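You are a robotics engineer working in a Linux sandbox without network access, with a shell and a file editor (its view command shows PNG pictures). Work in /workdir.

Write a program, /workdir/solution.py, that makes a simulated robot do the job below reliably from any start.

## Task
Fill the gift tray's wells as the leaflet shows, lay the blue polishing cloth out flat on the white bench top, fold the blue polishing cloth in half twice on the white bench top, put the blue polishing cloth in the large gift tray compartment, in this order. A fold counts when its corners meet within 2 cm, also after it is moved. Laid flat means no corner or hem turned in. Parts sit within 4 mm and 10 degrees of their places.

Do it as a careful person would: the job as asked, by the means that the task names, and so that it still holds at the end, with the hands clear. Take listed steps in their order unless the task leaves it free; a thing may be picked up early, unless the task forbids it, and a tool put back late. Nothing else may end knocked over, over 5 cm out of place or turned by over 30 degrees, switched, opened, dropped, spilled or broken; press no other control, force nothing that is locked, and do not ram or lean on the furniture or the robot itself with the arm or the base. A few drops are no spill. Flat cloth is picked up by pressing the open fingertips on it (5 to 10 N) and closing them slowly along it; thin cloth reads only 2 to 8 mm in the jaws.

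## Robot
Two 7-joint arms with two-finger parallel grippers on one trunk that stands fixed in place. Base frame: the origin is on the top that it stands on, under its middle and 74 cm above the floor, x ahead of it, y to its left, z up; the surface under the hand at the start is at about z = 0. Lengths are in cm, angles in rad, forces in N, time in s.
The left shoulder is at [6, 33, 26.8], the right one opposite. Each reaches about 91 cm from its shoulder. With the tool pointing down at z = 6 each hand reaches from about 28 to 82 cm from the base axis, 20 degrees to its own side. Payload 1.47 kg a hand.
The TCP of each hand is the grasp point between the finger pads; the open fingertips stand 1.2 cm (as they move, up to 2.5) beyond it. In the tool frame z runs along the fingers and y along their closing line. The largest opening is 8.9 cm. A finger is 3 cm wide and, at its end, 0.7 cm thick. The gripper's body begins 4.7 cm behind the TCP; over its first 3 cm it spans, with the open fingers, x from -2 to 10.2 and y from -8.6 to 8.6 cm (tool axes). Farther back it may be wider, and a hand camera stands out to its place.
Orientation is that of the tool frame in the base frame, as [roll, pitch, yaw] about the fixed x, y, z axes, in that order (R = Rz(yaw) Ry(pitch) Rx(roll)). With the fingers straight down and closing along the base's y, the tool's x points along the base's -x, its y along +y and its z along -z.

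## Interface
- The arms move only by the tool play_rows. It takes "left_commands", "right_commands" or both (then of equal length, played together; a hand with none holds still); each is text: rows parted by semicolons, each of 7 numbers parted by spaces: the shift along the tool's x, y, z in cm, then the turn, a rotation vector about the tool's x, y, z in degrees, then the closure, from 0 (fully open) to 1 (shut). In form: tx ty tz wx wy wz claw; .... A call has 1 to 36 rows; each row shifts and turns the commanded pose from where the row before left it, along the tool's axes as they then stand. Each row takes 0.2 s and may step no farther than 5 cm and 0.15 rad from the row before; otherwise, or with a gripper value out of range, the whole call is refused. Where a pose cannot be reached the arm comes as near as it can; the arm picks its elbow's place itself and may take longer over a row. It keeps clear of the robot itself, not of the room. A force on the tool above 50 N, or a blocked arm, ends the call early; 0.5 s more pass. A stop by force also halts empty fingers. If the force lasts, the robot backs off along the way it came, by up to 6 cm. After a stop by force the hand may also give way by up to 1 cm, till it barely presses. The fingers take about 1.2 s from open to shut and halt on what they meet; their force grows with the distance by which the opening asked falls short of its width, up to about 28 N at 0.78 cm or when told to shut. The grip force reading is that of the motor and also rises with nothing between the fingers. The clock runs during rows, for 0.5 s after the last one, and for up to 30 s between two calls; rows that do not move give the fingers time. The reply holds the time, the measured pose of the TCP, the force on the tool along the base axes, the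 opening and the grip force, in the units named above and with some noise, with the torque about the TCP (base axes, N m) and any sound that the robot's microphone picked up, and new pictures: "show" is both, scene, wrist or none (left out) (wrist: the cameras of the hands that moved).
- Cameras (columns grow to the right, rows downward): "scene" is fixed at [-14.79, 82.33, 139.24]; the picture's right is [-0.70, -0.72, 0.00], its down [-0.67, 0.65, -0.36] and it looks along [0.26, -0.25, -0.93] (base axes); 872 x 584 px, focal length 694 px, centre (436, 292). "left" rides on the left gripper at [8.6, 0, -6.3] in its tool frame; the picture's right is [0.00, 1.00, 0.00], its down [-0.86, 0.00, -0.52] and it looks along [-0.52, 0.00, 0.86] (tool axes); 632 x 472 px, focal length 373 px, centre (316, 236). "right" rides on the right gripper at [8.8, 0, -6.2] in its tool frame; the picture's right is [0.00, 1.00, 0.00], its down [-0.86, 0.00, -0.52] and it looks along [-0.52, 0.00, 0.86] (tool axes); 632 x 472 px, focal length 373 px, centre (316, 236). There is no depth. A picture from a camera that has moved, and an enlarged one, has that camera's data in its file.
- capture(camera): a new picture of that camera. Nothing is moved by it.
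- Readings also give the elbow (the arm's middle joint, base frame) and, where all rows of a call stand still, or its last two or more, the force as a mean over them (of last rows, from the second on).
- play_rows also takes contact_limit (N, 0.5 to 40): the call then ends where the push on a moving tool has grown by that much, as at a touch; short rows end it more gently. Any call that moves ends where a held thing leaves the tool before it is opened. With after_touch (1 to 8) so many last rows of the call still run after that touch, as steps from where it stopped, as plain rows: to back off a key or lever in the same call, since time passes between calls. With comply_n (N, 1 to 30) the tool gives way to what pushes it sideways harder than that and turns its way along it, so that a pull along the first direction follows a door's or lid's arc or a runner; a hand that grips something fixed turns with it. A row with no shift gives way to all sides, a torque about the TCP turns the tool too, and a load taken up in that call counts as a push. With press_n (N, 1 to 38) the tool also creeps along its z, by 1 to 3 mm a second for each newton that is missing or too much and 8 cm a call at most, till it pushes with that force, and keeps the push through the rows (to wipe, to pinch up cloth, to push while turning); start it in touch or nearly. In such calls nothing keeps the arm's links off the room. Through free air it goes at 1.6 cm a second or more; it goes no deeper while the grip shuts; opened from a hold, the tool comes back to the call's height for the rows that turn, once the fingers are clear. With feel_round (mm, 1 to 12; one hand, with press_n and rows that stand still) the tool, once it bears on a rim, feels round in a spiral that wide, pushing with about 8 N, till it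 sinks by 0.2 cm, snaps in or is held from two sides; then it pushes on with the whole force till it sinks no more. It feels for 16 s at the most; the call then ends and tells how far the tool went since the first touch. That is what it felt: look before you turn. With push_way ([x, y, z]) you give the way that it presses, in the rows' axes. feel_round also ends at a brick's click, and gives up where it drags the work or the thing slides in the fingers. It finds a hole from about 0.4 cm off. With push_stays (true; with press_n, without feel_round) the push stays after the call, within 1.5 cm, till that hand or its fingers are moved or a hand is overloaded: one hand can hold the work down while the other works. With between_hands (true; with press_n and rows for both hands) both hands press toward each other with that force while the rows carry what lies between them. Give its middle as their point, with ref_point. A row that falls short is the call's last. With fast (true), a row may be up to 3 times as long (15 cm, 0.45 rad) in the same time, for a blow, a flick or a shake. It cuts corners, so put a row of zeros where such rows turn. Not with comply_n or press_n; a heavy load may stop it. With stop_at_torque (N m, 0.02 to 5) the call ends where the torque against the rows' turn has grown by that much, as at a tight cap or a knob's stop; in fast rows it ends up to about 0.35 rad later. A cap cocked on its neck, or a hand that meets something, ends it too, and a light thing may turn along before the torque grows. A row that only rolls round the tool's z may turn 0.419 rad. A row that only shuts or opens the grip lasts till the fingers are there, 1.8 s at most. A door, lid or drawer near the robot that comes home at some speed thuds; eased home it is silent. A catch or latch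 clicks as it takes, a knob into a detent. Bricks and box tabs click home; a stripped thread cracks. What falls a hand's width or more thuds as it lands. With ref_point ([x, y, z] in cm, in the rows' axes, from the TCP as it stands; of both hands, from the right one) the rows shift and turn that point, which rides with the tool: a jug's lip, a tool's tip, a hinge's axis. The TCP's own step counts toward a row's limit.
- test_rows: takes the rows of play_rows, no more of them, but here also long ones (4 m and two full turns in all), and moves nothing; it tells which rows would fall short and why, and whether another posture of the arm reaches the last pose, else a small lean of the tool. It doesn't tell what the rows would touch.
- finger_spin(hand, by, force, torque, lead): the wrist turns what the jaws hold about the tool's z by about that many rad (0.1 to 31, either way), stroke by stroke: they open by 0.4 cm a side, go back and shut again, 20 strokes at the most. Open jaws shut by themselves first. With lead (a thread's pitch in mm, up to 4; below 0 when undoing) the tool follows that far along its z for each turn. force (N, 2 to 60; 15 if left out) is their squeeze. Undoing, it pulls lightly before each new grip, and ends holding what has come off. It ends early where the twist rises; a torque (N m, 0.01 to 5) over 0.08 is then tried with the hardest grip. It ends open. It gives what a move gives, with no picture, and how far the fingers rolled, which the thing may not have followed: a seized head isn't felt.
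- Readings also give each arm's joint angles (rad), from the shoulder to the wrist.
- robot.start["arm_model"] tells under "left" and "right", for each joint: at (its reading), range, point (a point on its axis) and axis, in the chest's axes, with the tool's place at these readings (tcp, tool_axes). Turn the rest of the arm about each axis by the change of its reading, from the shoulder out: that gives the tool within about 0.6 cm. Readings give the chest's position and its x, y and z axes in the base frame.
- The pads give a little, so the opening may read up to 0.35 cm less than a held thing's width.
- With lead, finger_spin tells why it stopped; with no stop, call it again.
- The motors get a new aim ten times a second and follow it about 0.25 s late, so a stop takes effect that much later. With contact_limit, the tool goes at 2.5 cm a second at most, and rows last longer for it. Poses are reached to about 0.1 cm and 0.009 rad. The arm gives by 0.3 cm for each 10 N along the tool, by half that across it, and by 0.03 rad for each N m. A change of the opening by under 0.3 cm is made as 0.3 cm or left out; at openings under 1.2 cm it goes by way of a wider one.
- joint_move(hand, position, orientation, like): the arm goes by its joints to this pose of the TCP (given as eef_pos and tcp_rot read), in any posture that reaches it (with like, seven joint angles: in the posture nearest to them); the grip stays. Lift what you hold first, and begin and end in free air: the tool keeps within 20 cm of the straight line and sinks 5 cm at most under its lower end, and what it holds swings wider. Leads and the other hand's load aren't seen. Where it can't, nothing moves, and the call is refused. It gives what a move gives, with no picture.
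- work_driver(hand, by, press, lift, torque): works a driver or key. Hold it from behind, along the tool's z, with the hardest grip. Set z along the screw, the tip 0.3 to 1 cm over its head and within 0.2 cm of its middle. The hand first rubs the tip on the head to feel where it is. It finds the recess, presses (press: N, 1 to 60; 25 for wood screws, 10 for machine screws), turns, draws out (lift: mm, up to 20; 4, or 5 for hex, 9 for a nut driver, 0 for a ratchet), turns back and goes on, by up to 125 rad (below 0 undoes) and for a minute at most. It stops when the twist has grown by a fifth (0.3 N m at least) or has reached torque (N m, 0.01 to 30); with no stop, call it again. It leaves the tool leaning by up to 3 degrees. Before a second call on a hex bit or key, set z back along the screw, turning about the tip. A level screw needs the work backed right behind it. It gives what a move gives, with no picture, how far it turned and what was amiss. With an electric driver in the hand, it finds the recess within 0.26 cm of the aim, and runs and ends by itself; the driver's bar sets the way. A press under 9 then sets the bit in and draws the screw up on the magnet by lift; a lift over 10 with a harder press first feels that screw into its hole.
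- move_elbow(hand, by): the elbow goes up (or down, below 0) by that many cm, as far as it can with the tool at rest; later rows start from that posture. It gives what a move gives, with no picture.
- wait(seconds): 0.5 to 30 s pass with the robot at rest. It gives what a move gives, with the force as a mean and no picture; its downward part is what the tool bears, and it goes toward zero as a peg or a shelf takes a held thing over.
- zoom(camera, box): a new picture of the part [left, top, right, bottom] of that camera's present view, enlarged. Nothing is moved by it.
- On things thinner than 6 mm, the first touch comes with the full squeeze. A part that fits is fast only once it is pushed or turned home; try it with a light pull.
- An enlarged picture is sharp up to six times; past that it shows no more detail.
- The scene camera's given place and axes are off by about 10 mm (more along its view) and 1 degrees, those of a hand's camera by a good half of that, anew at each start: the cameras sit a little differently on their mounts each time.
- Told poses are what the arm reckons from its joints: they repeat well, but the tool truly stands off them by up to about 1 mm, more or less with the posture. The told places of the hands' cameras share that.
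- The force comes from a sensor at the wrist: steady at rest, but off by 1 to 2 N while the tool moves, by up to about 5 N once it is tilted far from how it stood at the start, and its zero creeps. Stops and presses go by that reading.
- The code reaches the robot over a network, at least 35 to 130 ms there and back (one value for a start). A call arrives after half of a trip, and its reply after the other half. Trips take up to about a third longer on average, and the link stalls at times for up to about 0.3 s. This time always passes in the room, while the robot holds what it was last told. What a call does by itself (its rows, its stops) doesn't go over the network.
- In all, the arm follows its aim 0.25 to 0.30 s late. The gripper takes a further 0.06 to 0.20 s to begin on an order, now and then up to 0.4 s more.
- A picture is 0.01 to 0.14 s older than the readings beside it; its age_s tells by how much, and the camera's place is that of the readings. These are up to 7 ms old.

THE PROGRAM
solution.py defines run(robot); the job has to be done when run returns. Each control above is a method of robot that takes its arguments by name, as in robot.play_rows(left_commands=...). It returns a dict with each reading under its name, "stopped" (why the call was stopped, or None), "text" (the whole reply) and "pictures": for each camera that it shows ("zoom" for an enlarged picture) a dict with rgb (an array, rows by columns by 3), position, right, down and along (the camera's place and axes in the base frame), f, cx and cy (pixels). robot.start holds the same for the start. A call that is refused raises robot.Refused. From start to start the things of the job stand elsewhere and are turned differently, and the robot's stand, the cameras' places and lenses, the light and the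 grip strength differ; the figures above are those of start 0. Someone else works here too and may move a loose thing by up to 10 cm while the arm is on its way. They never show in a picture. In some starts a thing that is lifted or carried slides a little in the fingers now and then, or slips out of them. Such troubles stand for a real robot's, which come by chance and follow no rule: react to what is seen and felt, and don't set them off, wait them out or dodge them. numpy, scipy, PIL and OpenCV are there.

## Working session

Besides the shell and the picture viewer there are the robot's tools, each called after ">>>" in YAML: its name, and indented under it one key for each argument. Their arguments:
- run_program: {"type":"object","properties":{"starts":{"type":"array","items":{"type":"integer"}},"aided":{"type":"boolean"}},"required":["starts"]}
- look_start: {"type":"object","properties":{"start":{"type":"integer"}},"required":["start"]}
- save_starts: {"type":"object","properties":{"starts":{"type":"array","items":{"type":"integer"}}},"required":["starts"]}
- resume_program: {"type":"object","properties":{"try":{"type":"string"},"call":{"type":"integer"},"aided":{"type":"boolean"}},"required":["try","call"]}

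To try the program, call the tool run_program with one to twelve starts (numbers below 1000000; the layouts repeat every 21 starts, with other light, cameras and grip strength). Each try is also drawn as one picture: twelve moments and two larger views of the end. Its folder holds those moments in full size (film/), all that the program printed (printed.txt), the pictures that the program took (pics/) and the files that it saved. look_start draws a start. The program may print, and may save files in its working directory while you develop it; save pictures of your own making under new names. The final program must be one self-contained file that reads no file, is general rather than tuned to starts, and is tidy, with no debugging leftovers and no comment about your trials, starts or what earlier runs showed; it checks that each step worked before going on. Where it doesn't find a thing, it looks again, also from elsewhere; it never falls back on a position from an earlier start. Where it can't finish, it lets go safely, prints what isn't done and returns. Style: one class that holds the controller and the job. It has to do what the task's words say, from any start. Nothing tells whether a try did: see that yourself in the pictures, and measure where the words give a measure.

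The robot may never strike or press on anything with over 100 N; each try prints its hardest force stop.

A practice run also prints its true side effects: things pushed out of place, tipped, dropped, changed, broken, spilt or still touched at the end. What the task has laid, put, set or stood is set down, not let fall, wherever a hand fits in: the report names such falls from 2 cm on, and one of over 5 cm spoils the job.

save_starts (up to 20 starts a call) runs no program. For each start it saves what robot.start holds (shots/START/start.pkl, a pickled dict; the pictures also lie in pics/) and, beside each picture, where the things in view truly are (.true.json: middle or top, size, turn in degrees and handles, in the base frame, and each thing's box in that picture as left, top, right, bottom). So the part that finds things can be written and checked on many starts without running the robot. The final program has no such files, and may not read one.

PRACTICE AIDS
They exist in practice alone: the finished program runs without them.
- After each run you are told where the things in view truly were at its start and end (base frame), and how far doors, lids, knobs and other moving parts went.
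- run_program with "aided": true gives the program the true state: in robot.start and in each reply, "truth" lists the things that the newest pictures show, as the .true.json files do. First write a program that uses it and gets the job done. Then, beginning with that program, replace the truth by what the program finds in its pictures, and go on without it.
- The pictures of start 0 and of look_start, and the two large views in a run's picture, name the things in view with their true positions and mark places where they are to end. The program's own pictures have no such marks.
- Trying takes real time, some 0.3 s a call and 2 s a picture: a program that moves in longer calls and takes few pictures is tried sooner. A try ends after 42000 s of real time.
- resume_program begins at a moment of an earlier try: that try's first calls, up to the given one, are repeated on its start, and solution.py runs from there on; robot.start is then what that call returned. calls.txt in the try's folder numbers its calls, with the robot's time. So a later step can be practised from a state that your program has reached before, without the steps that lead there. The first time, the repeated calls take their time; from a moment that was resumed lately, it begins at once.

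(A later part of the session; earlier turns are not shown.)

```bash
cd /workdir; head -c 29000 src/60_cloth.py
```

```text
    # ------------------------------------------------------------------ handling cloth

    def see_cloth(self, hand=LEFT, whole=True, first=()):
        """The cloth's shape, from as many views as it takes to see some or the whole of it."""
        known, cloth = 0, None
        self.go_home(hand)
        for view in self.look_from(hand, np.array([*first, *LOOKOUTS[hand]], float)):
            cells, places = cloth_cells(view)
            known = np.where(known == 0, np.sign(cells), known)
            mask = largest_patch(cv2.morphologyEx(np.uint8(known > 0), cv2.MORPH_OPEN, np.ones((3, 3))))
            unseen = (cv2.dilate(mask, np.ones((9, 9))) > 0) & cv2.erode(np.uint8(known == 0), np.ones((3, 3)))
            cloth = shape_of(mask, places) if mask.sum() > 3000 else None
            if cloth and not (whole and unseen.any()):
                break
        self.go_home(hand)
        if cloth is None:
            raise RuntimeError("the cloth wasn't found")
        return cloth

    def tips(self, hand):
        """The hand's pose, with the place of its shut fingertips for that of the TCP."""
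        pose = self.pose(hand)
        return np.r_[pose[:3] + fingertip(0.2) * axes_of(pose)[:, 2], pose[3:]]

    def steer(self, hands, waypoints, step=2.5, opening=None):
        """Lead the fingertips through waypoints (one per hand in each), turning and leaning the wrists as the room demands."""
        def rated(tips):
            poses = [[tip_pose(tip, max(tip[2], 0.1 + 0.025 * length(tip[4:])), tip[3], tip[4:], opening or self.width(hand))
                      for hand, tip in zip(hands, pair)] for pair in tips]
            paths = dict(zip(hands, self.steps([np.array([*map(self.pose, hands)]), *np.array(poses)], step).swapaxes(0, 1)))
            margins = self.margins(paths, opening)
            cost = (np.maximum(0.4 - margins, 0) ** 2).sum() + 0.01 * abs(tips - waypoints).sum()
            return SimpleNamespace(tips=tips, paths=paths, cost=cost, least=margins.min())

        best = rated(np.array(waypoints))
        for _ in range(400):
            if best.least > 0:
                break
            tips = best.tips.copy()
            tips[self.random.integers(len(tips)), self.random.integers(len(hands)), 3:] += self.random.normal(0, [2, 4, 4])
            best = min(best, rated(tips), key=lambda option: option.cost)
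        if best.least < -0.8:
            raise RuntimeError("no room to move the cloth")
        self.follow(best.paths, opening)

    def touch_down(self, tips, yaws, depth, opening, stroke, hover=4.5):
        """Set the fingertips on tips of the cloth, the inner finger this deep in, with room for an inward stroke."""
        ways = {}
        for hand, tip in tips.items():
            inward = toward(tip.inward)
            xy = tip.xy + (depth - opening / 2) * inward
            lows = [self.unwound(hand, tip_pose(xy, 0.9, tip.inward + turn, width=opening)) for turn in (-90, 90, -100, -110, -70)]
            plans = [[tip_pose(xy, hover, low[3], low[4:] + lean, opening), low, shifted(low, stroke * inward, -0.7)]
                     for low in lows for lean in [(0, 0), (-12, 0), (-22, 4), (9, -5)]]
            costs = [abs(wrap(low[3] - yaws[hand])) / 30 + abs(wrap(low[3] - tip.inward, 90)) / 10 for _, low, _ in plans]
            ways[hand] = self.best_way(hand, plans, opening, costs=np.array(costs), least=-0.7)[:2]
            self.travel(hand, ways[hand][0], opening)
        self.play({hand: np.linspace(*way, int(1.6 * hover))[1:] for hand, way in ways.items()}, contact_limit=4)
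        self.play({hand: np.linspace(way[1], shifted(way[1], z=-1.5), 6) for hand, way in ways.items()}, contact_limit=3)

    def pinch(self, spots, opening, sweep):
        """Press on the bench and close the fingers slowly, moving inward by this share of what they close."""
        openings = np.r_[[opening] * 3, np.arange(opening, 1.1, -0.4), 0, 0, 0]
        sweeps = sweep * (opening - np.r_[opening, openings[:-1]])
        self.play({hand: [shifted(self.pose(hand), by * toward(spot.inward)) for by in sweeps] for hand, spot in spots.items()},
                  openings, press_n=8)
        return self.holds_cloth(spots)

    def bite(self, tips, yaws, depth=3.3, hover=4.5):
        """Pinch up the very edge of the cloth: the outer finger sweeps it against the inner.

        Tells whether all hands hold some; if not, all let go again.
        """
        opening = depth + 1.3
        self.touch_down(tips, yaws, depth, opening, opening / 2, hover)
        if self.pinch(tips, opening, 0.5):
            return True
        self.lay_edge({hand: tip.inward + 180 for hand, tip in tips.items()})
        return False

    def holds_cloth(self, hands):
        return min(map(self.width, hands)) > 0.08

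    def lift_off(self, hands):
        """Raise the fingers, leaning the wrists homeward and so away from the sill."""
        starts = {hand: self.tips(hand) for hand in hands}
        self.steer(hands, [[pose_at(start, max(z, start[2]), start[3], start[4:] + lean * unit(HOME[hand][:2] - start[:2]))
                            for hand, start in starts.items()] for z, lean in [(1.5, 0), (2.5, 10), (5.0, 18)]])

    def lay_edge(self, outwards):
        """Let go of the tips and nudge them over outward, then stroke out the crease that the pinch has left."""
        starts = {hand: self.tips(hand) for hand in outwards}
        self.play({hand: [self.pose(hand)] * 2 for hand in outwards}, 4.0)
        self.steer(outwards, [[pose_at(starts[hand][:2] + out * toward(way), z, starts[hand][3]) for hand, way in outwards.items()]
                              for out, z in [(2.5, 1.3), (2.5, 2.0), (-1.5, 2.0)]], 0.8)
        self.stroke({hand: SimpleNamespace(xy=starts[hand][:2] + 3.8 * toward(way), inward=way + 180) for hand, way in outwards.items()})
        self.lift_off(outwards)

    def stroke(self, tips, depth=6.0):
        """Hold the cloth down with the inner finger while the outer one, opening, skims over the tip."""
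        openings = np.r_[[1.3] * 5, np.arange(1.3, depth + 0.5, 0.4), [depth + 0.5] * 3]
        asides, paths = np.array([0, 3, -3, 6, -6]), {}
        for hand, tip in tips.items():
            inward, yaw = toward(tip.inward), self.pose(hand)[3]
            ways = [[tip_pose(tip.xy + (depth - opening / 2) * inward, z, yaw + wrap(tip.inward + 90 - yaw, 180),
                              turned([np.degrees(0.25 / (opening + 0.7)), aside], tip.inward), opening)
                     for z, opening in [(1.6, 1.3), (0.75, 1.3), *((0.35, opening) for opening in openings)]] for aside in asides]
            paths[hand] = self.best_way(hand, ways, 4.0, costs=0.5 * abs(asides), least=-0.7)
        self.follow({hand: [*np.linspace(self.pose(hand), path[0], 6), *np.linspace(*path[:2], 4)] for hand, path in paths.items()}, 1.3)
        self.play({hand: path[2:] for hand, path in paths.items()}, openings, press_n=4)

    def release(self, hands):
        self.play({hand: [self.pose(hand)] for hand in hands}, 4.5)
        self.lift_off(hands)

    # ------------------------------------------------------------------ spreading the cloth

    @staticmethod
    def abreast(along, z, apart, yaws, splay=0.0, back=0.0):
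        """Fingertip poses side by side in the lane, with yaws counted from it and the wrists leaning apart and back."""
        middle = min(0.0, 12 - apart / 2) * (along > 0)
        return [pose_at(in_lane(along, middle + side * apart / 2), z, LANE[2] + yaw, turned([-back, side * splay], LANE[2]))
                for side, yaw in zip(SIDE.values(), yaws)]

    def hands_apart(self):
        return length(self.tips(LEFT)[:3] - self.tips(RIGHT)[:3])

    def hang(self, yaws, most):
        """Lift the cloth over the near end of the lane and draw it taut, this far at most. Gives its width there."""
        apart = np.clip(self.hands_apart() - 3, 17.0, 20.0)
        lift = [[raised(self.tips(hand), 3.0) for hand in SIDE], self.abreast(-7, 14, apart, yaws, 20)]
        self.steer(SIDE, lift * (self.tips(LEFT)[2] < 14).item() + [self.abreast(-16, 29, apart, yaws, 30)])
        for hand in SIDE:
            if abs(self.now[hand + "_joint angles"][2]) > 0.9:
                self.now.update(self.robot.move_elbow(hand=hand, by=30))
        way, gains = toward(LANE[2] + 90), np.arange(0.0, (most - apart) / 2, 0.2)
        taut = self.play({hand: [shifted(self.pose(hand), SIDE[hand] * gain * way) for gain in gains] for hand in SIDE}, contact_limit=2.0)
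        if not self.holds_cloth(SIDE):
            raise RuntimeError("the cloth slipped out of the fingers")
        return self.hands_apart() - 1.0 * taut

    def draw_out(self, cloth):
        """Let the cloth hang from one tip and lay it out lengthwise, so that a corner trails behind."""
        tips = [tip_of(cloth, cloth.outline @ toward(angle)) for angle in range(0, 360, 30)]
        tips.sort(key=lambda tip: max(0, abs(length(tip.xy - SHOULDER[LEFT][:2]) - 33) - 9) - length(tip.xy - cloth.middle) + self.random.normal())
        self.travel(RIGHT, PARKED)
        for tip in tips:
            with suppress(RuntimeError):
                self.bite({LEFT: tip}, {LEFT: -120}, hover=7.5)
                break
        if self.opening[LEFT] > 0:
            raise RuntimeError("the cloth couldn't be pinched")
        yaw = LANE[2] - 70
        self.steer([LEFT], [[raised(self.tips(LEFT), 9)], [pose_at((31, 37), 42, yaw)], [pose_at((30, 6), 42, yaw)]], 3.5)
        self.steer([LEFT], [[pose_at(xy, z, yaw)] for xy, z in [((30, 9), 36), ((32, 42), 4), ((32.5, 48), 1)]])

    def take_trailing_corner(self, hand, yaw, depths, reach):
        for depth in depths:
            cloth = self.see_cloth(hand, whole=False)
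            if self.bite({hand: tip_of(cloth, reach(cloth.outline))}, {hand: yaw}, depth, 6.0):
                return
        raise RuntimeError("a corner of the cloth couldn't be pinched")

    def lay_by_hem(self, hanging=(-90, -90), landing=(-45, -135)):
        """With two neighbouring corners in hand, let the cloth hang and lay it down the lane."""
        apart = self.hang(hanging, 26.0)
        way = [(-14, 26, 0, 30), (-9, 22, 0, 30), (0, 12, 0.25, 25), (7, 5, 0.7, 12), (10.8, 2, 1, 0)]
        self.steer(SIDE, [self.abreast(along, z, apart - share, np.add(hanging, share * np.subtract(landing, hanging)), splay)
                          for along, z, share, splay in way])
        self.lay_edge({hand: LANE[2] + yaw + 90 for hand, yaw in zip(SIDE, landing)})

    def open_out(self, cloth):
        """Find two neighbouring corners by letting the cloth hang, and lay it out from them.

        Hung from any point, its lowest point is a corner; hung from both, it is a neighbour of that corner.
        """
        self.draw_out(cloth)
        self.take_trailing_corner(RIGHT, -170, (3.5, 4.2, 4.9), lambda outline: length(outline - self.tips(LEFT)[:2]))
        yaws = (-70, -120)
        apart = self.hang(yaws, 29.0)
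        self.steer(SIDE, [self.abreast(along, z, apart, yaws, splay, back)
                          for along, z, splay, back in [(-15, 20, 25, 0), (1, 7, 10, 10), (14, 1, 0, 20)]])
        self.release([LEFT])
        self.take_trailing_corner(LEFT, LANE[2] - 90, (3.3, 3.8, 4.4), lambda outline: -outline @ toward(LANE[2]))
        self.lay_by_hem((-90, -180), (-45, -180))

    def stand_back(self):
        """Lay any cloth that is held down the lane, and go home."""
        holding = [hand for hand in SIDE if self.opening[hand] == 0]
        if any(self.tips(hand)[2] > 4 for hand in holding):
            ends = dict(zip(SIDE, self.abreast(9, 2, np.clip(self.hands_apart() - 2, 17, 24), (-70, -130))))
            self.steer(holding, [[ends[hand] for hand in holding]])
        if holding:
            self.release(holding)
        for hand in (RIGHT, LEFT):
            self.go_home(hand)

    def lay_again(self, cloth):
        """Take the two near corners, which trailed last time, and lay the cloth out from them."""
        corners = dict(zip(SIDE, corners_of(cloth)[:1:-1]))
        if self.bite(corners, {hand: LANE[2] - 90 - 45 * SIDE[hand] for hand in SIDE}):
            self.lay_by_hem()

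    @contextmanager
    def hand_at(self, flaw):
        """Bring a hand in low from the middle of the lane, so as to pass under the sill, and take it back the same way."""
        hand = RIGHT if max(flaw.xy + 4 * toward(flaw.inward)) < 30 else LEFT
        self.go_home(OTHER[hand])
        hub, start, end = in_lane(-1.5), *(flaw.xy + inside * toward(flaw.inward) for inside in (7.7, 3.0))
        yaws = [self.unwound(hand, pose_at(start, 0, flaw.inward + turn))[3] for turn in (-90, 90)]
        above = self.best_way(hand, [[tip_pose(xy, z, yaw) for xy, z in [(hub, 4), (hub, 2), (start, 1), (end, 0)]] for yaw in yaws], 1.3)[0]
        self.travel(hand, above, 1.3)
        way = [[pose_at(hub, 2.4, above[3])], [pose_at(start, 2.0, above[3])]]
        self.steer([hand], way)
        try:
            yield hand
        finally:
            self.steer([hand], [*way[::-1], [pose_at(hub, 5.0, above[3], 18 * unit(HOME[hand][:2] - hub))]], opening=1.3)

    def stroke_out(self, hand, flaw):
        """Unroll a flap that lies on top of the cloth, or as much of it as the fingers span."""
        self.stroke({hand: SimpleNamespace(xy=flaw.xy + max(0, 2 * flaw.lack - 6.6) * toward(flaw.inward), inward=flaw.inward)}, 8.3)
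        self.move(hand, raised(self.pose(hand), 4.1))

    def smooth_hems(self, cloth):
        """Stroke each turned-in hem of the opened cloth for as long as that helps. Gives its new shape."""
        for turn in (0, 90, -90):
            before = np.inf
            while cloth.area > 0.8 * CLOTH_SIDE ** 2:
                flaws = hem_flaws(cloth, turn)
                lack = sum(flaw.lack for flaw in flaws)
                if not 0 < lack < 0.75 * before:
                    break
                for flaw in flaws:
                    with suppress(RuntimeError), self.hand_at(flaw) as hand:
                        self.stroke_out(hand, flaw)
                self.stand_back()
                before, cloth = lack, self.see_cloth()
        return cloth

    def along_diagonal(self, hand, corner, places, opening=None):
        """Lead the fingertips, closing along a corner's diagonal, through places of [depth, height] on it."""
        yaw = self.pose(hand)[3] + wrap(corner.inward + 90 - self.pose(hand)[3], 180)
        self.steer([hand], [[pose_at(corner.xy + depth * toward(corner.inward), z, yaw)] for depth, z in places], 1.2, opening)

    def see_corner(self, hand, corner):
        """Look at a corner from close by: across its tip for what it lacks, and from farther in for the tip's height."""
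        seen = []
        for depth in (3.0, 0.4):
            self.along_diagonal(hand, corner, [(corner.lack + depth, 2.3)] * 2, 7.5)
            view = self.look(hand)
            cells, places = top_view(view, view.blue * view.clear, self.pose(hand)[:2], 7, 0.0, 0.05)
            mask = largest_patch(cv2.morphologyEx(np.uint8(cells > 0.15), cv2.MORPH_OPEN, np.ones((3, 3))))
            if not mask.any():
                raise RuntimeError("the cloth's corner wasn't where it had been seen")
            seen.append(corner_flaw(shape_of(mask, places), corner.inward + 180))
        parallax = np.diff([tip.xy @ toward(tip.inward) + tip.lack for tip in seen])[0]
        seen[1].height = view.origin[2] * parallax / (parallax + 2.6)
        return seen[1]

    def uncurl(self, hand, corner):
        """Take a raised tip by its faces and turn it over like a page, which bends its crease the other way."""
        self.along_diagonal(hand, corner, [(0.3, 2.3)] * 4 + [(0.3, 0.6)], 3.4)
        openings = np.r_[np.arange(3.4, 1.1, -0.4), 0, 0, 0]
        self.play({hand: [shifted(self.pose(hand), (1.7 - opening / 2) * toward(corner.inward)) for opening in [3.4, *openings[:-1]]]}, openings)
        if self.holds_cloth([hand]):
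            self.along_diagonal(hand, corner, [(3, 2), (10, 2.4), *[(11, 0.5)] * 3, (10, 2.4), (3, 2), (2.2, 1.6)])
        self.grip(hand, 3.4)
        self.along_diagonal(hand, corner, [(2.2, 2.3)])

    def sharpen(self, corner):
        """Stroke out a turned corner and uncurl a raised one. Gives what it lacks in the end."""
        with suppress(RuntimeError), self.hand_at(corner) as hand:
            corner = self.see_corner(hand, corner)
            for _ in range(5):
                before = corner.lack
                if before > 0.45:
                    (self.uncurl if corner.height > 1.1 and corner.lack < 1.4 else self.stroke_out)(hand, corner)
                    corner = self.see_corner(hand, corner)
                if corner.lack > before - 0.1:
                    break
        return corner.lack

    def lies_low(self, corner, tolerance):
        """Whether a corner is neither turned in nor raised, so that it won't catch on the bench in the fold."""
        with suppress(RuntimeError), self.hand_at(corner) as hand:
            corner = self.see_corner(hand, corner)
            return max(corner.lack, corner.height - 0.15) < tolerance
        return False

    def lies_flat(self, cloth, tolerance):
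        """Whether the cloth lies square and at its full size in the lane."""
        frame = frame_of(cloth)
        lack = max([frame.stray - 1.0, *(flaw.lack for turn in (0, 90, 180, 270) for flaw in hem_flaws(cloth, turn))])
        return lack < tolerance + 0.6 and frame.skew < 2.2 and length(frame.middle - LANE[:2]) < 5.0

    def finish_off(self, cloth, tolerance):
        """Put right the hems and corners of the opened cloth. Tells whether it then lies flat."""
        cloth = self.smooth_hems(cloth)
        left, right = corners_of(cloth)[:2]
        corners = [corner_flaw(cloth, heading(left.xy - right.xy) + turn) for turn in (-45, -135, 45, 135)]
        if max([self.sharpen(corner) for corner in corners[:2]]) > tolerance:
            return False
        return self.lies_flat(self.see_cloth(), tolerance) and all([self.lies_low(corner, tolerance) for corner in corners[2:]])

    def spread_cloth(self):
        """Work the cloth until it lies flat in the lane, and give its frame."""
        layings = 0
        for tolerance in np.linspace(0.55, 1.1, SPREAD_ROUNDS):
            self.stand_back()
            cloth = self.see_cloth()
            corners = corners_of(cloth)
            opened = cloth.area > 0.49 * CLOTH_SIDE ** 2 and length(corners[2].xy - corners[3].xy) > 18
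            if opened:
                flat = self.finish_off(cloth, tolerance)
                self.stand_back()
                cloth = self.see_cloth()
                if flat and self.lies_flat(cloth, tolerance):
                    return frame_of(cloth)
            layings = layings + 1 if opened and layings < (7 if cloth.area > 0.9 * CLOTH_SIDE ** 2 else 3) else 0
            try:
                (self.lay_again if layings else self.open_out)(cloth)
            except RuntimeError:
                layings *= 3
        raise RuntimeError("the cloth couldn't be laid flat")
```

```bash
cd /workdir; cat src/70_fold.py src/80_job.py; cat dev/dbg.py; cat dev/e39.py dev/e42.py
```

```text
    # ------------------------------------------------------------------ folding and stowing the cloth

    def fold_lengthwise(self, frame):
        """Pinch up the cloth along its middle so that it hangs double, and draw it down with its hems trailing."""
        way = heading([1, -1, -1, 1] @ frame.corners) - 90
        spots = {hand: SimpleNamespace(xy=frame.middle + turned([0, 11.5 * side], way), inward=way) for hand, side in SIDE.items()}
        self.touch_down(spots, dict.fromkeys(SIDE, way - 90), 2.0, 4.0, 0.0)
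        if not self.pinch(spots, 4.0, 0.0):
            raise RuntimeError("the cloth's middle couldn't be pinched")
        self.steer(SIDE, [[raised(self.tips(hand), 3.0) for hand in SIDE], self.abreast(4, 10, 23, (-90, -90), 5)], 1.8)
        arc = [(8, 14, 8, 10), (7, 13, 8, 10), (3, 11, 8, 10), (-1.5, 7.5, 10, 15), (-5, 3.5, 15, 17), (-7, 1.2, 15, 20)]
        self.steer(SIDE, [self.abreast(along, z, 23, (-90, -90), splay, back) for along, z, splay, back in arc], 1.5)
        self.slip_off(SIDE, -toward(LANE[2]), 1.0)

    def slide(self, *places):
        """Press on the folded cloth and slide it through places of [x, y, heading of its leading side]."""
        def pressing(x, y, lead):
            lean = np.interp(length([x, y] - SHOULDER[LEFT][:2]), [15, 28], [25, 0])
            return tip_pose((x, y), 0.3 + 1.5 * np.sin(np.radians(lean)), lead - 270, lean * toward(lead - 90), 5.0)

        flat = self.steps([pose_at(place, 0, place[2]) for place in [*places[:1] * 4, *places]], 2.0, 5.0)
        path = np.array([pressing(*pose[[0, 1, 3]]) for pose in flat])
        if self.margin({LEFT: path}, 5.0) < -0.7:
            raise RuntimeError("no room to slide the cloth")
        self.travel(LEFT, shifted(path[0], z=2.0), 5.0)
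        self.lower(LEFT, path[0][2] - 0.6, 3, 0.25)
        self.play({LEFT: shifted(path, z=self.pose(LEFT)[2] - path[0][2])}, press_n=7)
        self.play({LEFT: [shifted(self.pose(LEFT), z=z) for z in (0.7, 1.5, 1.5, 1.5)]})
        self.lift_off([LEFT])

    def see_folded(self, folds, about, xy=None):
        """The frame of the cloth, which should lie folded so many times, lengthwise along about this heading."""
        frame = frame_of(self.see_cloth(first=[] if xy is None else [pose_at(np.add(xy, [0, 7]), 32, -90, (0, -10))]), about)
        if frame.stray > 2.5 or abs(frame.sides - CLOTH_SIDE / np.array([2, folds, 2, folds])).max() > 2.5:
            raise RuntimeError("the cloth isn't folded neatly")
        return frame

    def slide_to_edge(self, frame):
        """Slide the folded cloth between the arm's foot and the tray, till its frame's near side overhangs the bench.

        Gives the middles of that side and of the opposite one.
        """
        foot = SHOULDER[LEFT][1] + 6.3
        y = min(foot + 11.0, (foot + min(self.on_tray([-16.25, -10.0])[1], self.on_tray([-5.0, -10.0])[1])) / 2)
        size = frame.sides[1::2].mean()
        for tried in range(6):
            far, way = frame.corners[:2].mean(0), toward(frame.heading)
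            spot, goal = np.r_[far - (size - 7) * way, frame.heading + 180], [FRONT_EDGE_X - OVERHANG + 7, y, 180]
            if (abs(spot - goal) < np.array([0.5, 1.5, 5]) * (1 + tried / 4)).all():
                return far - size * way, far
            places = [[31, 38, 95], [22, y - 6, 140], [17, y - 2, 165], [13, y, 180]] if spot[0] > 27 else [goal]
            self.slide(spot, *places)
            frame = self.see_folded(round(CLOTH_SIDE / size), 0, (places[-1][0] + size / 2 - 4, y))
        raise RuntimeError("the cloth couldn't be slid to the edge")

    def take_overhang(self, y):
        """Grip the overhanging cloth by its faces."""
        def beside(out, z, lean):
            return tip_pose((FRONT_EDGE_X - out, y), z, -90, (-lean, 0))

        self.travel(LEFT, beside(7.5, 8, 60), 6.0)
        self.move(LEFT, beside(7.5, 1.0, 78))
        self.play({LEFT: self.steps([self.pose(LEFT), beside(0.7, 0.1, 78)], 1.0)}, contact_limit=4)
        self.grip(LEFT, 0.0, 6)
        self.grip(LEFT, 0.0, 2)
        if not self.holds_cloth([LEFT]):
            self.move(LEFT, beside(7.5, 1.0, 78), beside(7.5, 8, 60), opening=6.0)
            raise RuntimeError("the overhanging cloth couldn't be gripped")

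    def fold_across(self, near, far):
        """Lay the doubled cloth's overhanging end on its other end."""
        self.take_overhang(near[1])
        start = self.tips(LEFT)[:2]
        change = far + (start - near) * [-1, 1] - [SAG2, 0] - start
        arc = [(0.06, 3.5, -60), (0.24, 8, -35), (0.5, 9.5, -5), (0.76, 7.5, 20), (0.94, 3.8, 38), (1, 1.6, 45)]
        self.steer([LEFT], [[pose_at(start + share * change, z, -90, (lean, 1.5 * z - 2))] for share, z, lean in arc], 1.8)
        self.slip_off([LEFT], toward(0), 1.0)
        self.pat(far + [[-1.8, 0], [-1.8, 5.2]])

    def slip_off(self, hands, out, rise):
        """Open the leaning hands a little, and draw their lower fingers out from under the cloth."""
        ways = []
        for pose in map(self.pose, hands):
            across = axes_of(pose)[:, 1]
            freed = pose + np.r_[0.9 * np.sign(across[2]) * across, 0, 0, 0]
            ways.append([pose, pose, freed, freed, shifted(freed, 3.2 * out, rise), shifted(freed, 4.2 * out, 5.5)])
        self.follow(dict(zip(hands, self.steps(np.swapaxes(ways, 0, 1), 0.7).swapaxes(0, 1))), 1.8)

    def pat(self, places):
        """Press the folded cloth's layers together at these places."""
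        for xy in places:
            above = tip_pose(xy, 5.0, -90)
            self.travel(LEFT, above, 1.3)
            self.lower(LEFT, above[2] - 4.7, 3, 0.3)
            self.move(LEFT, above)

    def lay_in_tray(self, near):
        """Lift the cloth by its overhanging back, and draw it down into the compartment with its edges trailing."""
        self.take_overhang(near[1])
        self.move(LEFT, tip_pose((-3, near[1]), 6, -90, (-55, 0)), tip_pose((2, near[1] + 3), 14, -90, (-20, 14)),
                  pose_at((7, 62), 21, -90), step=2.5)
        middle, out = self.on_tray(COMPARTMENT), toward(self.tray[2] + 180)
        arc = [(-8, 18.5, 0), (-8.5, 13.5, 0), (-5, 12.3, 5), (-1, 11, 20), (3, 8, 35), (5.4, 4.5, 38), (6, 2, 38)]
        way = [tip_pose(middle + along * out, z, self.tray[2] - 90, lean * out) for along, z, lean in arc]
        self.move(LEFT, way[0])
        self.move(LEFT, *way[1:], step=1.5)
        self.slip_off([LEFT], out, 3.0)
        self.pat(self.on_tray(COMPARTMENT + [[-6.3, -4], [-6.3, 4], [4, 5.2]]))

    # ------------------------------------------------------------------ the job

    def pack_cloth(self):
        """One go at the cloth's three steps, each checked by eye."""
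        self.done = 1
        frame = self.spread_cloth()
        self.done = 2
        self.fold_lengthwise(frame)
        self.stand_back()
        near, far = self.slide_to_edge(self.see_folded(1, LANE[2] - 90))
        self.fold_across(near, far)
        frame = self.see_folded(2, 0, far - [5, 0])
        self.done = 3
        self.lay_in_tray(self.slide_to_edge(frame)[0])
        frame = self.see_folded(2, self.tray[2], self.on_tray(COMPARTMENT))
        if length(frame.middle - self.on_tray(COMPARTMENT)) > 3.5:
            raise RuntimeError("the cloth doesn't lie within the compartment")
        self.done = 4

    def work(self):
        self.find_bearings()
        self.fill_wells()
        self.go_home(LEFT)
        del self.clutter["cloth"]
        for _ in range(CLOTH_TRIES - 1):
            with suppress(RuntimeError):
                return self.pack_cloth()
        self.pack_cloth()

    def run(self):
        """Do the job; where it can't be finished, let go safely and tell what isn't done."""
        try:
            self.work()
        except (RuntimeError, self.robot.Refused) as trouble:
            print(f"Stopped, because {trouble}. Not done: {'; '.join(STEPS[self.done:])}.")
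            with suppress(RuntimeError, self.robot.Refused):
                self.stand_back()


def run(robot):
    GiftPacker(robot).run()


import pickle as _pk, time as _tm, sys as _sys, traceback as _tb
np.set_printoptions(precision=2, suppress=True, linewidth=200)
_log = open('log.txt', 'w')
def LOG(*a): print(*a, file=_log, flush=True)
class Spy:
    def __init__(s, robot):
        s.r = robot; s.start = robot.start; s.Refused = robot.Refused; s.n = 0; s.st = dict(robot.start); s.truth = robot.start.get('truth'); s.t0 = _tm.time(); s.job = None
    def __getattr__(s, name):
        f = getattr(s.r, name)
        def call(**k):
            who = '>'.join(x.name for x in _tb.extract_stack()[-7:-1] if x.name not in ('g', 'play', 'follow', 'run', '<module>', 'main', '_run_module_as_main', '_run_code', '<lambda>', '<listcomp>'))
            r = f(**k); s.n += 1
            s.truth = r.get('truth', s.truth)
            if name in ('capture', 'zoom'):
                pic = list(r['pictures'].values())[0]
                _pk.dump({**{a: b for a, b in pic.items() if a != 'rgb'}, 'cam': k['camera'], 'truth': s.truth, 'who': who, 'job': {a: b for a, b in vars(s.job).items() if a not in ('robot', 'now')} if s.job else None,
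                          'png': cv2.imencode('.png', pic['rgb'])[1], 'st': {a: b for a, b in s.st.items() if a not in ('pictures', 'truth')}}, open(f'c{s.n:03d}.pkl', 'wb'))
                LOG(f'#{s.n} cap {k["camera"]} {who}')
                if 'see_cloth' in who: s.cloth()
            else:
                s.st.update(r)
                hands = [h for h in ('left', 'right') if h+'_commands' in k or k.get('hand') == h]
                for h in hands:
                    LOG(f"#{s.n} [{_tm.time()-s.t0:.0f}s t={s.st['t']:.0f}] {who} {h[0]} {pose_of(s.st[h+'_eef_pos'], Rotation.from_euler('xyz', s.st[h+'_tcp_rot']).as_matrix())} z={s.st[h+'_eef_pos'][2]} F={np.array(s.st[h+'_contact_force'])} M={np.array(s.st[h+'_moment'])*100} w={s.st[h+"_width"]},g={s.st[h+'_grip_force']} q3,7={s.st[h+'_joint angles'][2]:.1f},{s.st[h+'_joint angles'][6]:.1f}")
                for h in hands if s.job else []:
                    a = sweep(h, s.st[h+'_joint angles'], [pose_of(s.st[h+'_eef_pos'], Rotation.from_euler('xyz', s.st[h+'_tcp_rot']).as_matrix())], 1, [])
                    d = (box_distance(a.centres, *SILL)-a.radii).min()
                    if d < 0.35: LOG('    !! NEAR SILL %.2f' % d, h, who[-30:])
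                for l in r['text'].split('\n'):
                    if not l.startswith(('t:', 'left_', 'right_', 'chest', 'head pan', 'stops so', 'hardest', 'truth')) and ('joints allow' not in l or 'out of reach' in l) and 'push on the' not in l and 'as much as was asked' not in l: LOG('    !!', l.replace("out of reach, approached as far as the arm can", "OOR")[:250])
            return r
        return call
    def things(s, name): return [t for t in s.truth or [] if name in t['name']]
    def cloth(s):
        for t in s.things('polishing cloth'): LOG('CLOTH', t['own_corners'], 'open', t['lies_open'], 'top', t['top_z']); return np.array(t['own_corners'])
def begin(robot):
    spy = Spy(robot); j = GiftPacker(spy); spy.job = j
    for h in SHOULDER:
        if robot.start[h+'_grip_force'] > 5: j.opening[h] = 0.0
    j.clutter['shirt'] = [(20, -8, 11, 11)]
    return spy, j
def trace(*names):
    def wrapm(name):
        f = getattr(GiftPacker, name)
        def g(*a, **k):
            r = f(*a, **k)
            def fmt(v):
                if isinstance(v, SimpleNamespace): return '{'+' '.join(f'{a}={fmt(b)}' for a, b in vars(v).items() if np.size(b) < 13)+'}'
                if isinstance(v, (list, tuple)): return '['+' '.join(map(fmt, v))+']'
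                return f'{v:.2f}' if isinstance(v, (float, np.floating)) else str(v).replace('\n', '')
            LOG('   =', name, fmt(r), a[0].tray if name in ('track_tray', 'calibrate') else '')
            return r
        setattr(GiftPacker, name, g)
    for n in names: wrapm(n)
def guarded(f):
    def run(robot):
        try: f(robot)
        except Exception as e: LOG('FAIL', _tb.format_exc()); print('FAIL', repr(e))
    return run
def snap(*names):
    def wrapm(name):
        f = getattr(GiftPacker, name)
        def g(j, hands, *a, **k):
            r = f(j, hands, *a, **k)
            for h in hands: j.robot.capture(camera=h)
            return r
        setattr(GiftPacker, name, g)
    for n in names: wrapm(n)
def watch(*names):
    play = GiftPacker.play
    def g(j, paths, *a, **k):
        r = play(j, paths, *a, **k); st = [x.name for x in _tb.extract_stack()]
        if any(all(p in st for p in n.split('>')) for n in names) and 'travel' not in st and 'touch_down' not in st:
            for h in paths: j.robot.capture(camera=h)
            j.robot.cloth()
        return r
    g.__code__ = g.__code__.replace(co_name='g'); GiftPacker.play = g
_fo = frame_of
def frame_of(cloth, *a):
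    f = _fo(cloth, *a)
    if hasattr(cloth, 'told'): return f
    cloth.told = 1; LOG('FRAME area %.2f' % (cloth.area/28.7**2), 'mid', f.middle, 'h %.0f' % f.heading, 'sides', f.sides, 'skew %.1f stray %.1f' % (f.skew, f.stray), 'blunt', length(cloth.outline-f.corners[:,None]).min(1)); return f
class suppress:
    def __init__(s, *e): s.e = e
    def __enter__(s): pass
    def __exit__(s, t, e, tb):
        if t and issubclass(t, s.e): return True
def short(j, f):
    C = j.robot.cloth(); out = []
    for c in f.corners:
        i = length(C[:,:2]-c).argmin(); out.append('c%d %.1f z%.1f' % (i, (c-C[i,:2]) @ unit(c-f.middle), C[i,2]))
    LOG('SHORT', ' | '.join(out))
class RuntimeError(RuntimeError):
    def __init__(s, *a): super().__init__(*a); LOG('    !! RAISE', *a, '>'.join(x.name for x in _tb.extract_stack()[-6:-1] if x.name != 'g'))
_sm = GiftPacker.stroke_out
def _smooth(j, h, flaw): LOG('SMOOTH %d %.1f' % (round(wrap(flaw.inward+180-LANE[2])/45)*45, flaw.lack)); _sm(j, h, flaw)
GiftPacker.stroke_out = _smooth
_sc = GiftPacker.see_corner
def _seec(j, h, c):
    r = _sc(j, h, c); C = j.robot.cloth(); t = ''
    if C is not None: i = length(C[:,:2]-r.xy).argmin(); d = turned(C[i,:2]-r.xy, -r.inward); t = 'c%d in %.1f lat %.1f z %.1f' % (i, *d, C[i,2])
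    LOG('CORNER %d lack %.2f h %.1f' % (round(wrap(c.inward+180-LANE[2])/45)*45, r.lack, r.height), t); return r
GiftPacker.see_corner = _seec
_uc = GiftPacker.uncurl
def _unc(j, h, c): LOG('UNCURL'); _uc(j, h, c)
GiftPacker.uncurl = _unc
SAG2=0.3; SPREAD_ROUNDS=12; CLOTH_TRIES=1
_fw = GiftPacker.fill_wells
GiftPacker.fill_wells = lambda j: (_fw(j), LOG('FILLED', j.filled))
_fl = GiftPacker.fold_lengthwise
GiftPacker.fold_lengthwise = lambda j, f: (short(j, f), _fl(j, f))
@guarded
def run(robot):
    s, j = begin(robot); j.clutter = {}
    trace('hang', 'bite'); watch('fold_lengthwise>steer', 'fold_across>slip_off', 'fold_across>steer', 'lay_in_tray>move')
    j.work(); print('DONE')
SAG2=0.3; SPREAD_ROUNDS=5
_fl = GiftPacker.fold_lengthwise
GiftPacker.fold_lengthwise = lambda j, f: (short(j, f), _fl(j, f))
@guarded
def run(robot):
    s, j = resume(robot); watch('fold_lengthwise>steer', 'fold_across>slip_off', 'fold_across>steer', 'lay_in_tray>move')
    j.pack_cloth(); print('DONE')
```

```bash
cd /workdir; cat src/20_vis.py src/40_look.py
```

```text
def contrast(a, b):
    """How far one colour channel outweighs another, damped in the dark."""
    return (a - b) / np.maximum(a + b + 8, 40)


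def camera_of(view, mount):
    """A hand camera's origin, axes and focal length, set right by how it sits on its mount."""
    axes = view.axes @ Rotation.from_rotvec(mount[3:6], degrees=True).as_matrix()
    return view.origin + view.axes @ mount[:3], axes, view.focal * (1 + mount[6] / 100)


def to_pixels(view, points):
    origin, axes, focal = camera_of(view, view.mount)
    local = (points - origin) @ axes
    return view.centre + focal * local[..., :2] / np.maximum(local[..., 2:], 0.1)


def to_level(view, pixels, z, mount=None):
    """Where the pixels' rays pass the height z, or each of several heights."""
    origin, axes, focal = camera_of(view, view.mount if mount is None else mount)
    rays = np.c_[(pixels - view.centre) / focal, np.ones(len(pixels))] @ axes.T
    slopes = rays[:, :2] / np.minimum(rays[:, 2:], -0.05)
    return origin[:2] + np.multiply.outer(z - origin[2], slopes)


def sample(view, image, points):
    """The image's values at a two-dimensional array of points; 0 out of view."""
    pixels = to_pixels(view, points).astype(np.float32) - 0.5
    return cv2.remap(image.astype(np.float32), np.clip(pixels, -9, 9999), None, cv2.INTER_LINEAR)


def under(image, pixels):
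    return image[pixels[..., 1].astype(int), pixels[..., 0].astype(int)]


def at_height(xy, z):
    return np.concatenate([xy, np.broadcast_to(z, np.shape(xy)[:-1])[..., None]], -1)


def resampled(polygon, count):
    """Evenly spaced points round a closed polygon."""
    ring = np.vstack([polygon, polygon[:1]])
    along = np.r_[0, np.cumsum(length(np.diff(ring, axis=0)))]
    marks = np.linspace(0, along[-1], count, endpoint=False)
    return np.stack([np.interp(marks, along, coordinate) for coordinate in ring.T], -1)


def outlines(view, strength, level, convex=False):
    """The outline, in pixels, of each patch that is stronger than the level and wholly in view."""
    fine = np.uint8(cv2.resize(strength, None, fx=3, fy=3) > level)
    for contour in cv2.findContours(fine, cv2.RETR_LIST, cv2.CHAIN_APPROX_NONE)[0]:
        inside = contour.min() > 3 and (contour < np.array(fine.shape[::-1]) - 4).all()
        if inside and cv2.contourArea(contour, oriented=True) < -400:
            yield (resampled((cv2.convexHull(contour) if convex else contour)[:, 0], 48) + 0.5) / 3


def area(points):
    return cv2.contourArea(np.float32(points))


def robust_fit(errors, guess):
    """Least squares that stray points can't pull aside."""
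    change = np.zeros(len(guess))
    for scale in (0.5, 0.08):
        fit = least_squares(lambda x: errors(guess + x), change, loss="cauchy", f_scale=scale, max_nfev=40)
        change = fit.x
    return SimpleNamespace(x=guess + change, fun=fit.fun)


def best_match(images, points, weights, low, high):
    """The [x, y, heading] at which a thing's weighted points best suit the views' images, and how well."""
    step = np.array([2.5, 2.5, 10.0])
    for _ in range(5):
        poses = np.stack(np.meshgrid(*map(np.arange, low, high + step / 2, step)), -1).reshape(-1, 3)
        flat = poses[:, None, :2] + points[:, :1] * toward(poses[:, 2:]) + points[:, 1:2] * toward(poses[:, 2:] + 90)
        seen = sum(sample(view, image, at_height(flat, points[:, 2])) for view, image in images)
        scores = np.clip(seen, -1, 1).reshape(len(poses), -1) @ weights.ravel() / abs(weights).sum()
        best, step = poses[scores.argmax()], step / 2
        low, high = best - 3 * step, best + 3 * step
    return poses[scores > scores.max() - 1e-3].mean(0), scores.max()


def border(corners, shift):
    """Points along a polygon's sides, shifted outward."""
    ends = np.roll(corners, 1, 0)
    normals = unit(turned(ends - corners, 90))
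    normals *= np.sign(((corners - corners.mean(0)) * normals).sum(1))[:, None]
    return (np.linspace(corners, ends, 8)[1:-1] + shift * normals).reshape(-1, 2)


def darkness(view):
    return np.where(view.light < 0.33, 1.0, -1.0) * view.clear


def find_leaflet(views):
    shifts = (-2.2, -0.7, 0.7, 2.2)
    face = np.vstack([border(drawing, shift) for shift in shifts for drawing in LEAFLET_DRAWINGS])
    points = face[:, :1] * [0, 1, 0] + face[:, 1:] * LEAFLET_SLOPE
    weights = np.repeat(-np.sign(shifts), len(points) // len(shifts))
    pose, score = best_match([(view, darkness(view)) for view in views], points, weights, [28, 30, -30], [56, 95, 30])
    return pose if score > 0.5 else None


def find_tray(views):
    """Roughly where the tray is: a dark oblong on the white top, red at the compartment's end."""
    shifts = (-2.5, -0.8, 1.2, 3.0)
    flat = np.vstack([border(TRAY_HALF * [[1, 1], [1, -1], [-1, -1], [-1, 1]], shift) for shift in shifts])
    dark = np.repeat(-np.sign(shifts), len(flat) // len(shifts))
    weights = np.c_[dark, (dark > 0) * np.sign(3.0 - flat[:, 0]) / 2]
    images = [(view, np.dstack([darkness(view), np.sign(view.red - 0.15) * view.clear])) for view in views]
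    pose, score = best_match(images, at_height(flat, FOAM_TOP), weights, [8, 40, -90], [45, 95, 90])
    return pose if score > 0.5 else None


def well_sightings(views, tray, wells):
    """Pair the red floors that the views show with the wells of a tray that lies about there."""
    sightings = []
    for view in views:
        for pixels in outlines(view, view.red, 0.11):
            inside = (pixels + pixels.mean(0)) / 2
            if np.median(under(view.red, inside)) > 0.42 or np.median(under(view.yellow, inside)) > 0.08:
                continue
            light = under(view.light * view.clear, pixels)
            local = turned(to_level(view, pixels, 1.0) - tray[:2], -tray[2])
            for well in wells:
                if length(local.mean(0) - well.xy) < 2.8 and 1.3 < area(local) / well.half ** 2 < 4.2:
                    sightings.append((view, well, pixels[light > 0.55 * np.percentile(light, 85)]))
    return sightings


def well_errors(sightings, tray, mount=None):
    """How far each sighted outline lies from its well's rim or, where that hides nothing, its foot."""
    errors = []
    for view, well, pixels in sightings:
        local = turned(to_level(view, pixels, np.array([TRAY_FLOOR, FOAM_TOP]), mount) - tray[:2], -tray[2]) - well.xy
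        errors.append((abs(local).max(-1) if well.kind == "brooch" else length(local)).max(0) - well.half)
    return np.concatenate(errors)


def part_colour(view, kind):
    """How strongly each pixel has this part's colour, and the strength at which the part begins."""
    if kind in ("brooch", "pot"):
        return view.red - np.maximum(view.yellow, -3 * view.yellow), 0.26
    if kind == "phial":
        return np.minimum(view.blue, 4 * (view.red - view.yellow) + 0.12), 0.14
    return np.minimum(view.yellow, 4 * view.red + 0.15), 0.18


def part_errors(view, part, pixels, xy, floor):
    """How far an outline lies from that of an upright part.

    Its foot, where the colour fades, counts less; over the dark tray the colour bleeds outward.
    """
    bleed = (floor > 0) * 1.7 * length(view.origin - [*xy, 2.0]) / view.focal

    def distance(profile):
        levels = np.linspace(*profile, 12)
        gaps = length(to_level(view, pixels, floor + levels[:, 0]) - xy) - levels[:, 1:]
        return gaps.min(0), levels[gaps.argmin(0), 0]

    errors, z = distance(np.add(part.profile, [0, bleed]))
    errors = errors * np.where((z < 1.0) & (errors < 0), 0.3, 1.0)
    if part.rest:
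        rest = distance(part.rest)[0]
        errors = np.where((abs(rest) < abs(errors)) & (abs(errors) > 0.3), rest, errors)
    return errors


def stands_out(view, kind, pixels):
    """Whether a patch is more than a shade within cloth or lining of a like colour."""
    halo = np.clip(1.35 * pixels - 0.35 * pixels.mean(0), 0, 2 * view.centre - 1)
    return np.median(under({"brooch": view.red, "phial": view.blue}.get(kind, view.yellow), halo)) < 0.13


def brooch_heading(view, xy, floor):
    """The heading at which all four sides of a square meet edges of the brooch's top."""
    angles = np.arange(0.0, 360.0, 0.5)
    out, along = toward(angles)[:, None], toward(angles + 90)[:, None] * np.linspace(-1.5, 1.5, 16)[:, None]
    shades = np.array([sample(view, view.light, at_height(xy + radius * out + along, floor + 2.1)).mean(1)
                       for radius in np.arange(1.55, 2.1, 0.04)])
    edges = np.sqrt(abs(shades[2:] - shades[:-2]).max(0))
    return angles[edges.reshape(4, -1).sum(0).argmax()]


def top_view(view, image, middle, half, z, cell=0.2):
    """The image as seen from straight above at the height z, and the place of each of its cells."""
    marks = np.arange(-half, half, cell)
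    places = middle + np.dstack(np.meshgrid(marks, marks))
    return sample(view, image, at_height(places, z)), places


def largest_patch(mask):
    count, labels, stats, _ = cv2.connectedComponentsWithStats(np.uint8(mask))
    return np.uint8(labels == 1 + stats[1:, cv2.CC_STAT_AREA].argmax()) if count > 1 else np.uint8(mask)


def heap_cylinders(view, mask, height):
    """Upright cylinders that cover a heap of cloth, which rises from its edges."""
    above, places = top_view(view, mask, view.origin[:2], 45, 1.0, 0.5)
    heap = largest_patch(cv2.morphologyEx(np.uint8(above > 0.5), cv2.MORPH_OPEN, np.ones((3, 3))))
    depth = 0.5 * cv2.distanceTransform(heap, cv2.DIST_L2, 3)[::4, ::4]
    if (depth > 0).sum() < 12:
        return []
    return [[*xy, 1.2, height * min(1.0, 0.1 + inward / 5)] for xy, inward in zip(places[::4, ::4][depth > 0], depth[depth > 0])]


def cloth_cells(view):
    """Cell by cell of the bench: 1 where the view shows blue, -1 where it shows none, else 0."""
    return top_view(view, np.sign(view.blue - 0.15) * view.clear, [30.0, 42.0], 54, 0.3, 0.12)


def shape_of(mask, places):
    """A patch of cloth as it lies: its outline, its area and points all over it."""
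    contour = max(cv2.findContours(mask, cv2.RETR_EXTERNAL, cv2.CHAIN_APPROX_NONE)[0], key=len)
    outline, points = under(places, contour[:, 0]), places[mask > 0]
    return SimpleNamespace(outline=outline, points=points, middle=points.mean(0), area=area(outline))


def tip_of(cloth, reach):
    """The outline's point of greatest reach, and the heading from there into the cloth."""
    xy = cloth.outline[reach.argmax()]
    return SimpleNamespace(xy=xy, inward=heading(cloth.points[length(cloth.points - xy) < 5.0].mean(0) - xy))


def corners_of(cloth, about=LANE[2]):
    """The cloth's four outermost tips: far left, far right, near right, near left."""
    turn = about + wrap(cv2.minAreaRect(np.float32(cloth.outline))[2] - about, 90)
    return [tip_of(cloth, cloth.outline @ toward(turn + angle)) for angle in (45, -45, -135, 135)]


def frame_of(cloth, about=LANE[2]):
    """The quadrilateral along the cloth's four sides, and how far the outline strays from it."""
    tips, lines = np.array([tip.xy for tip in corners_of(cloth, about)]), []
    for a, b in zip(tips, np.roll(tips, -1, 0)):
        side = cloth.outline[length(cloth.outline - np.linspace(a, b, 25)[3:-3, None]).argmin(1)]
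        dx, dy, x, y = cv2.fitLine(np.float32(side), cv2.DIST_L1, 0, 0.01, 0.01).ravel()
        lines.append([dy, -dx, dx * y - dy * x])
    meetings = np.cross(lines, np.roll(lines, 1, 0))
    corners = meetings[:, :2] / (meetings[:, 2:] + 1e-9)
    gaps = length(cloth.outline - np.vstack([corners, resampled(corners, 200)])[:, None])
    return SimpleNamespace(corners=corners, middle=corners.mean(0), sides=length(corners - np.roll(corners, -1, 0)),
                           heading=heading([1, 1, -1, -1] @ corners), skew=np.ptp(length(corners[:2] - corners[2:])),
                           stray=max(gaps.min(0).max(), gaps.min(1).max()))


def hem_flaws(cloth, turn):
    """Where the hem that lies this way is turned in, from its narrow end on: the places to reach, and what it lacks."""
    frame = frame_of(cloth)
    way = frame.heading + turn
    along, across = turned(cloth.outline, -way).T
    _, low, high, _ = np.sort(frame.corners @ toward(way + 90))
    stations = np.linspace(low + 2.2, high - 2.2, 5)
    ends = along[np.argsort(abs(across - stations[:, None]))[:, :16]]
    lacks, edges = CLOTH_SIDE - np.ptp(ends, axis=1), turned(np.c_[ends.max(1), stations], way)
    lacks *= lacks.min() + ends.max() - ends.max(1) > lacks / 2
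    flaws = [SimpleNamespace(xy=edge + lack * toward(way), inward=way + 180, lack=lack) for lack, edge in zip(lacks, edges) if lack > 1.0]
    return flaws[::1 if lacks[0] < lacks[-1] else -1]


def corner_flaw(cloth, way):
    """The place that the corner pointing this way should reach, and what it lacks: the blunter it is, the wider its end."""
    along, across = turned(cloth.points, -way).T
    end = along > along.max() - 2.0
    lack = end.mean() * cloth.area / 4 - 1
    return SimpleNamespace(xy=turned([along.max() + lack, across[end].mean()], way), inward=way + 180, lack=lack)

    # ------------------------------------------------------------------ seeing

    def view_of(self, hand, picture):
        """A picture's camera, its colour contrasts and the pixels that the fingers leave clear."""
        image = cv2.GaussianBlur(picture["rgb"].astype(np.float32), (0, 0), 0.8)
        grey = image.min(2)
        white = self.white.setdefault(hand, np.median(image[grey > np.percentile(grey, 60)], 0))
        r, g, b = (image * white.mean() / white).transpose(2, 0, 1)
        view = SimpleNamespace(
            origin=np.array(picture["position"]), axes=np.array([picture[key] for key in ("right", "down", "along")]).T,
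            focal=picture["f"], centre=np.array([picture["cx"], picture["cy"]]), mount=self.mount[hand],
            red=contrast(r, g), yellow=contrast(g, b), blue=contrast(b, r), light=g / np.percentile(grey, 85))
        pose, half, tip = self.pose(hand), self.width(hand) / 2, fingertip(self.width(hand))
        fingers = np.zeros(grey.shape, np.uint8)
        for side in (-1, 1):
            box = [[x, side * (half + y), tip - z] for x in (-1.7, 1.7) for y, z in [(-0.3, -0.3), (1.2, -0.3), (-0.3, 7), (3.5, 6)]]
            corners = to_pixels(view, pose[:3] + box @ axes_of(pose).T)
            cv2.fillConvexPoly(fingers, cv2.convexHull(corners.astype(np.int32)), 1)
        view.clear = fingers == 0
        return view

    def look(self, hand):
        self.rest()
        return self.view_of(hand, self.robot.capture(camera=hand)["pictures"][hand])

    def calibrate(self, views):
        """Find how the left camera sits on its mount, and the tray, from the wells seen from all sides."""
        sightings = well_sightings(views, self.tray, WELLS)
        if len({id(view) for view, _, _ in sightings}) < 4:
            return False
        fit = robust_fit(lambda x: np.r_[well_errors(sightings, x[:3], x[3:]), 0.05 * x[3:]], np.r_[self.tray, np.zeros(7)])
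        if np.percentile(abs(fit.fun), 80) > 0.1:
            return False
        self.tray, self.mount[LEFT][:] = fit.x[:3], fit.x[3:]
        return True

    def track_tray(self, view, well):
        """Set the tray's place right by an empty well. Tells whether that was seen about where it should be."""
        sightings = well_sightings([view], self.tray, [well])
        if not sightings:
            return False
        fit = robust_fit(lambda xy: well_errors(sightings, np.r_[xy, self.tray[2]]), self.tray[:2])
        if np.percentile(abs(fit.fun), 80) > 0.1 or length(fit.x - self.tray[:2]) > 1.5:
            return False
        self.tray[:2] = fit.x
        return True

    def floor_at(self, xy):
        """The height that a part at this place stands on."""
        local = turned(xy - self.tray[:2], -self.tray[2])
        return TRAY_FLOOR if (abs(local) < TRAY_HALF).all() else 0.0

    def parts_in(self, view, kinds=PARTS, floor=None):
        """The upright parts that a view shows, on the bench or the tray unless their floor is given."""
        found = []
        for kind in kinds:
            shape = PARTS[kind]
            for pixels in outlines(view, *part_colour(view, kind), convex=kind != "phial"):
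                flat = to_level(view, pixels, 2.2 + (floor or 0.0))
                xy = flat.mean(0)
                sight = np.linspace([*xy, 2.2 + (floor or 0.0)], view.origin, 30)
                on_bench = xy[0] > FRONT_EDGE_X and self.room_distance(sight).min() > 0.3
                if not (on_bench and 0.12 < area(flat) / shape.width ** 2 < 2.0 and stands_out(view, kind, pixels)):
                    continue
                z = self.floor_at(xy) if floor is None else floor
                fit = robust_fit(lambda place: part_errors(view, shape, pixels, place, z), xy)
                error = np.percentile(abs(fit.fun), 75)
                if error < 0.13 + 0.001 * length(sight[0] - view.origin):
                    turn = brooch_heading(view, fit.x, z) if kind == "brooch" else None
                    found.append(SimpleNamespace(kind=kind, xy=fit.x, floor=z, turn=turn))
        return found

    def take_stock(self, view):
        """Note the parts in view as seated or loose. Gives the loose ones."""
        fresh = []
        for part in self.parts_in(view, {well.kind for index, well in enumerate(WELLS) if index not in self.filled}):
            seats = {index for index, well in enumerate(WELLS)
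                     if well.kind == part.kind and length(self.on_tray(well.xy) - part.xy) < 0.45}
            self.filled |= seats
            if not seats:
                fresh.append(part)
        # A glint of gold on a larger part can pass for a thimble.
        larger = [part for part in fresh + self.loose if part.kind != "thimble"]
        fresh = [part for part in fresh if part.kind != "thimble" or all(length(part.xy - other.xy) > 2.4 for other in larger)]
        self.loose = fresh + [old for old in self.loose if all(length(old.xy - new.xy) > 2.0 for new in fresh)]
        return fresh
```

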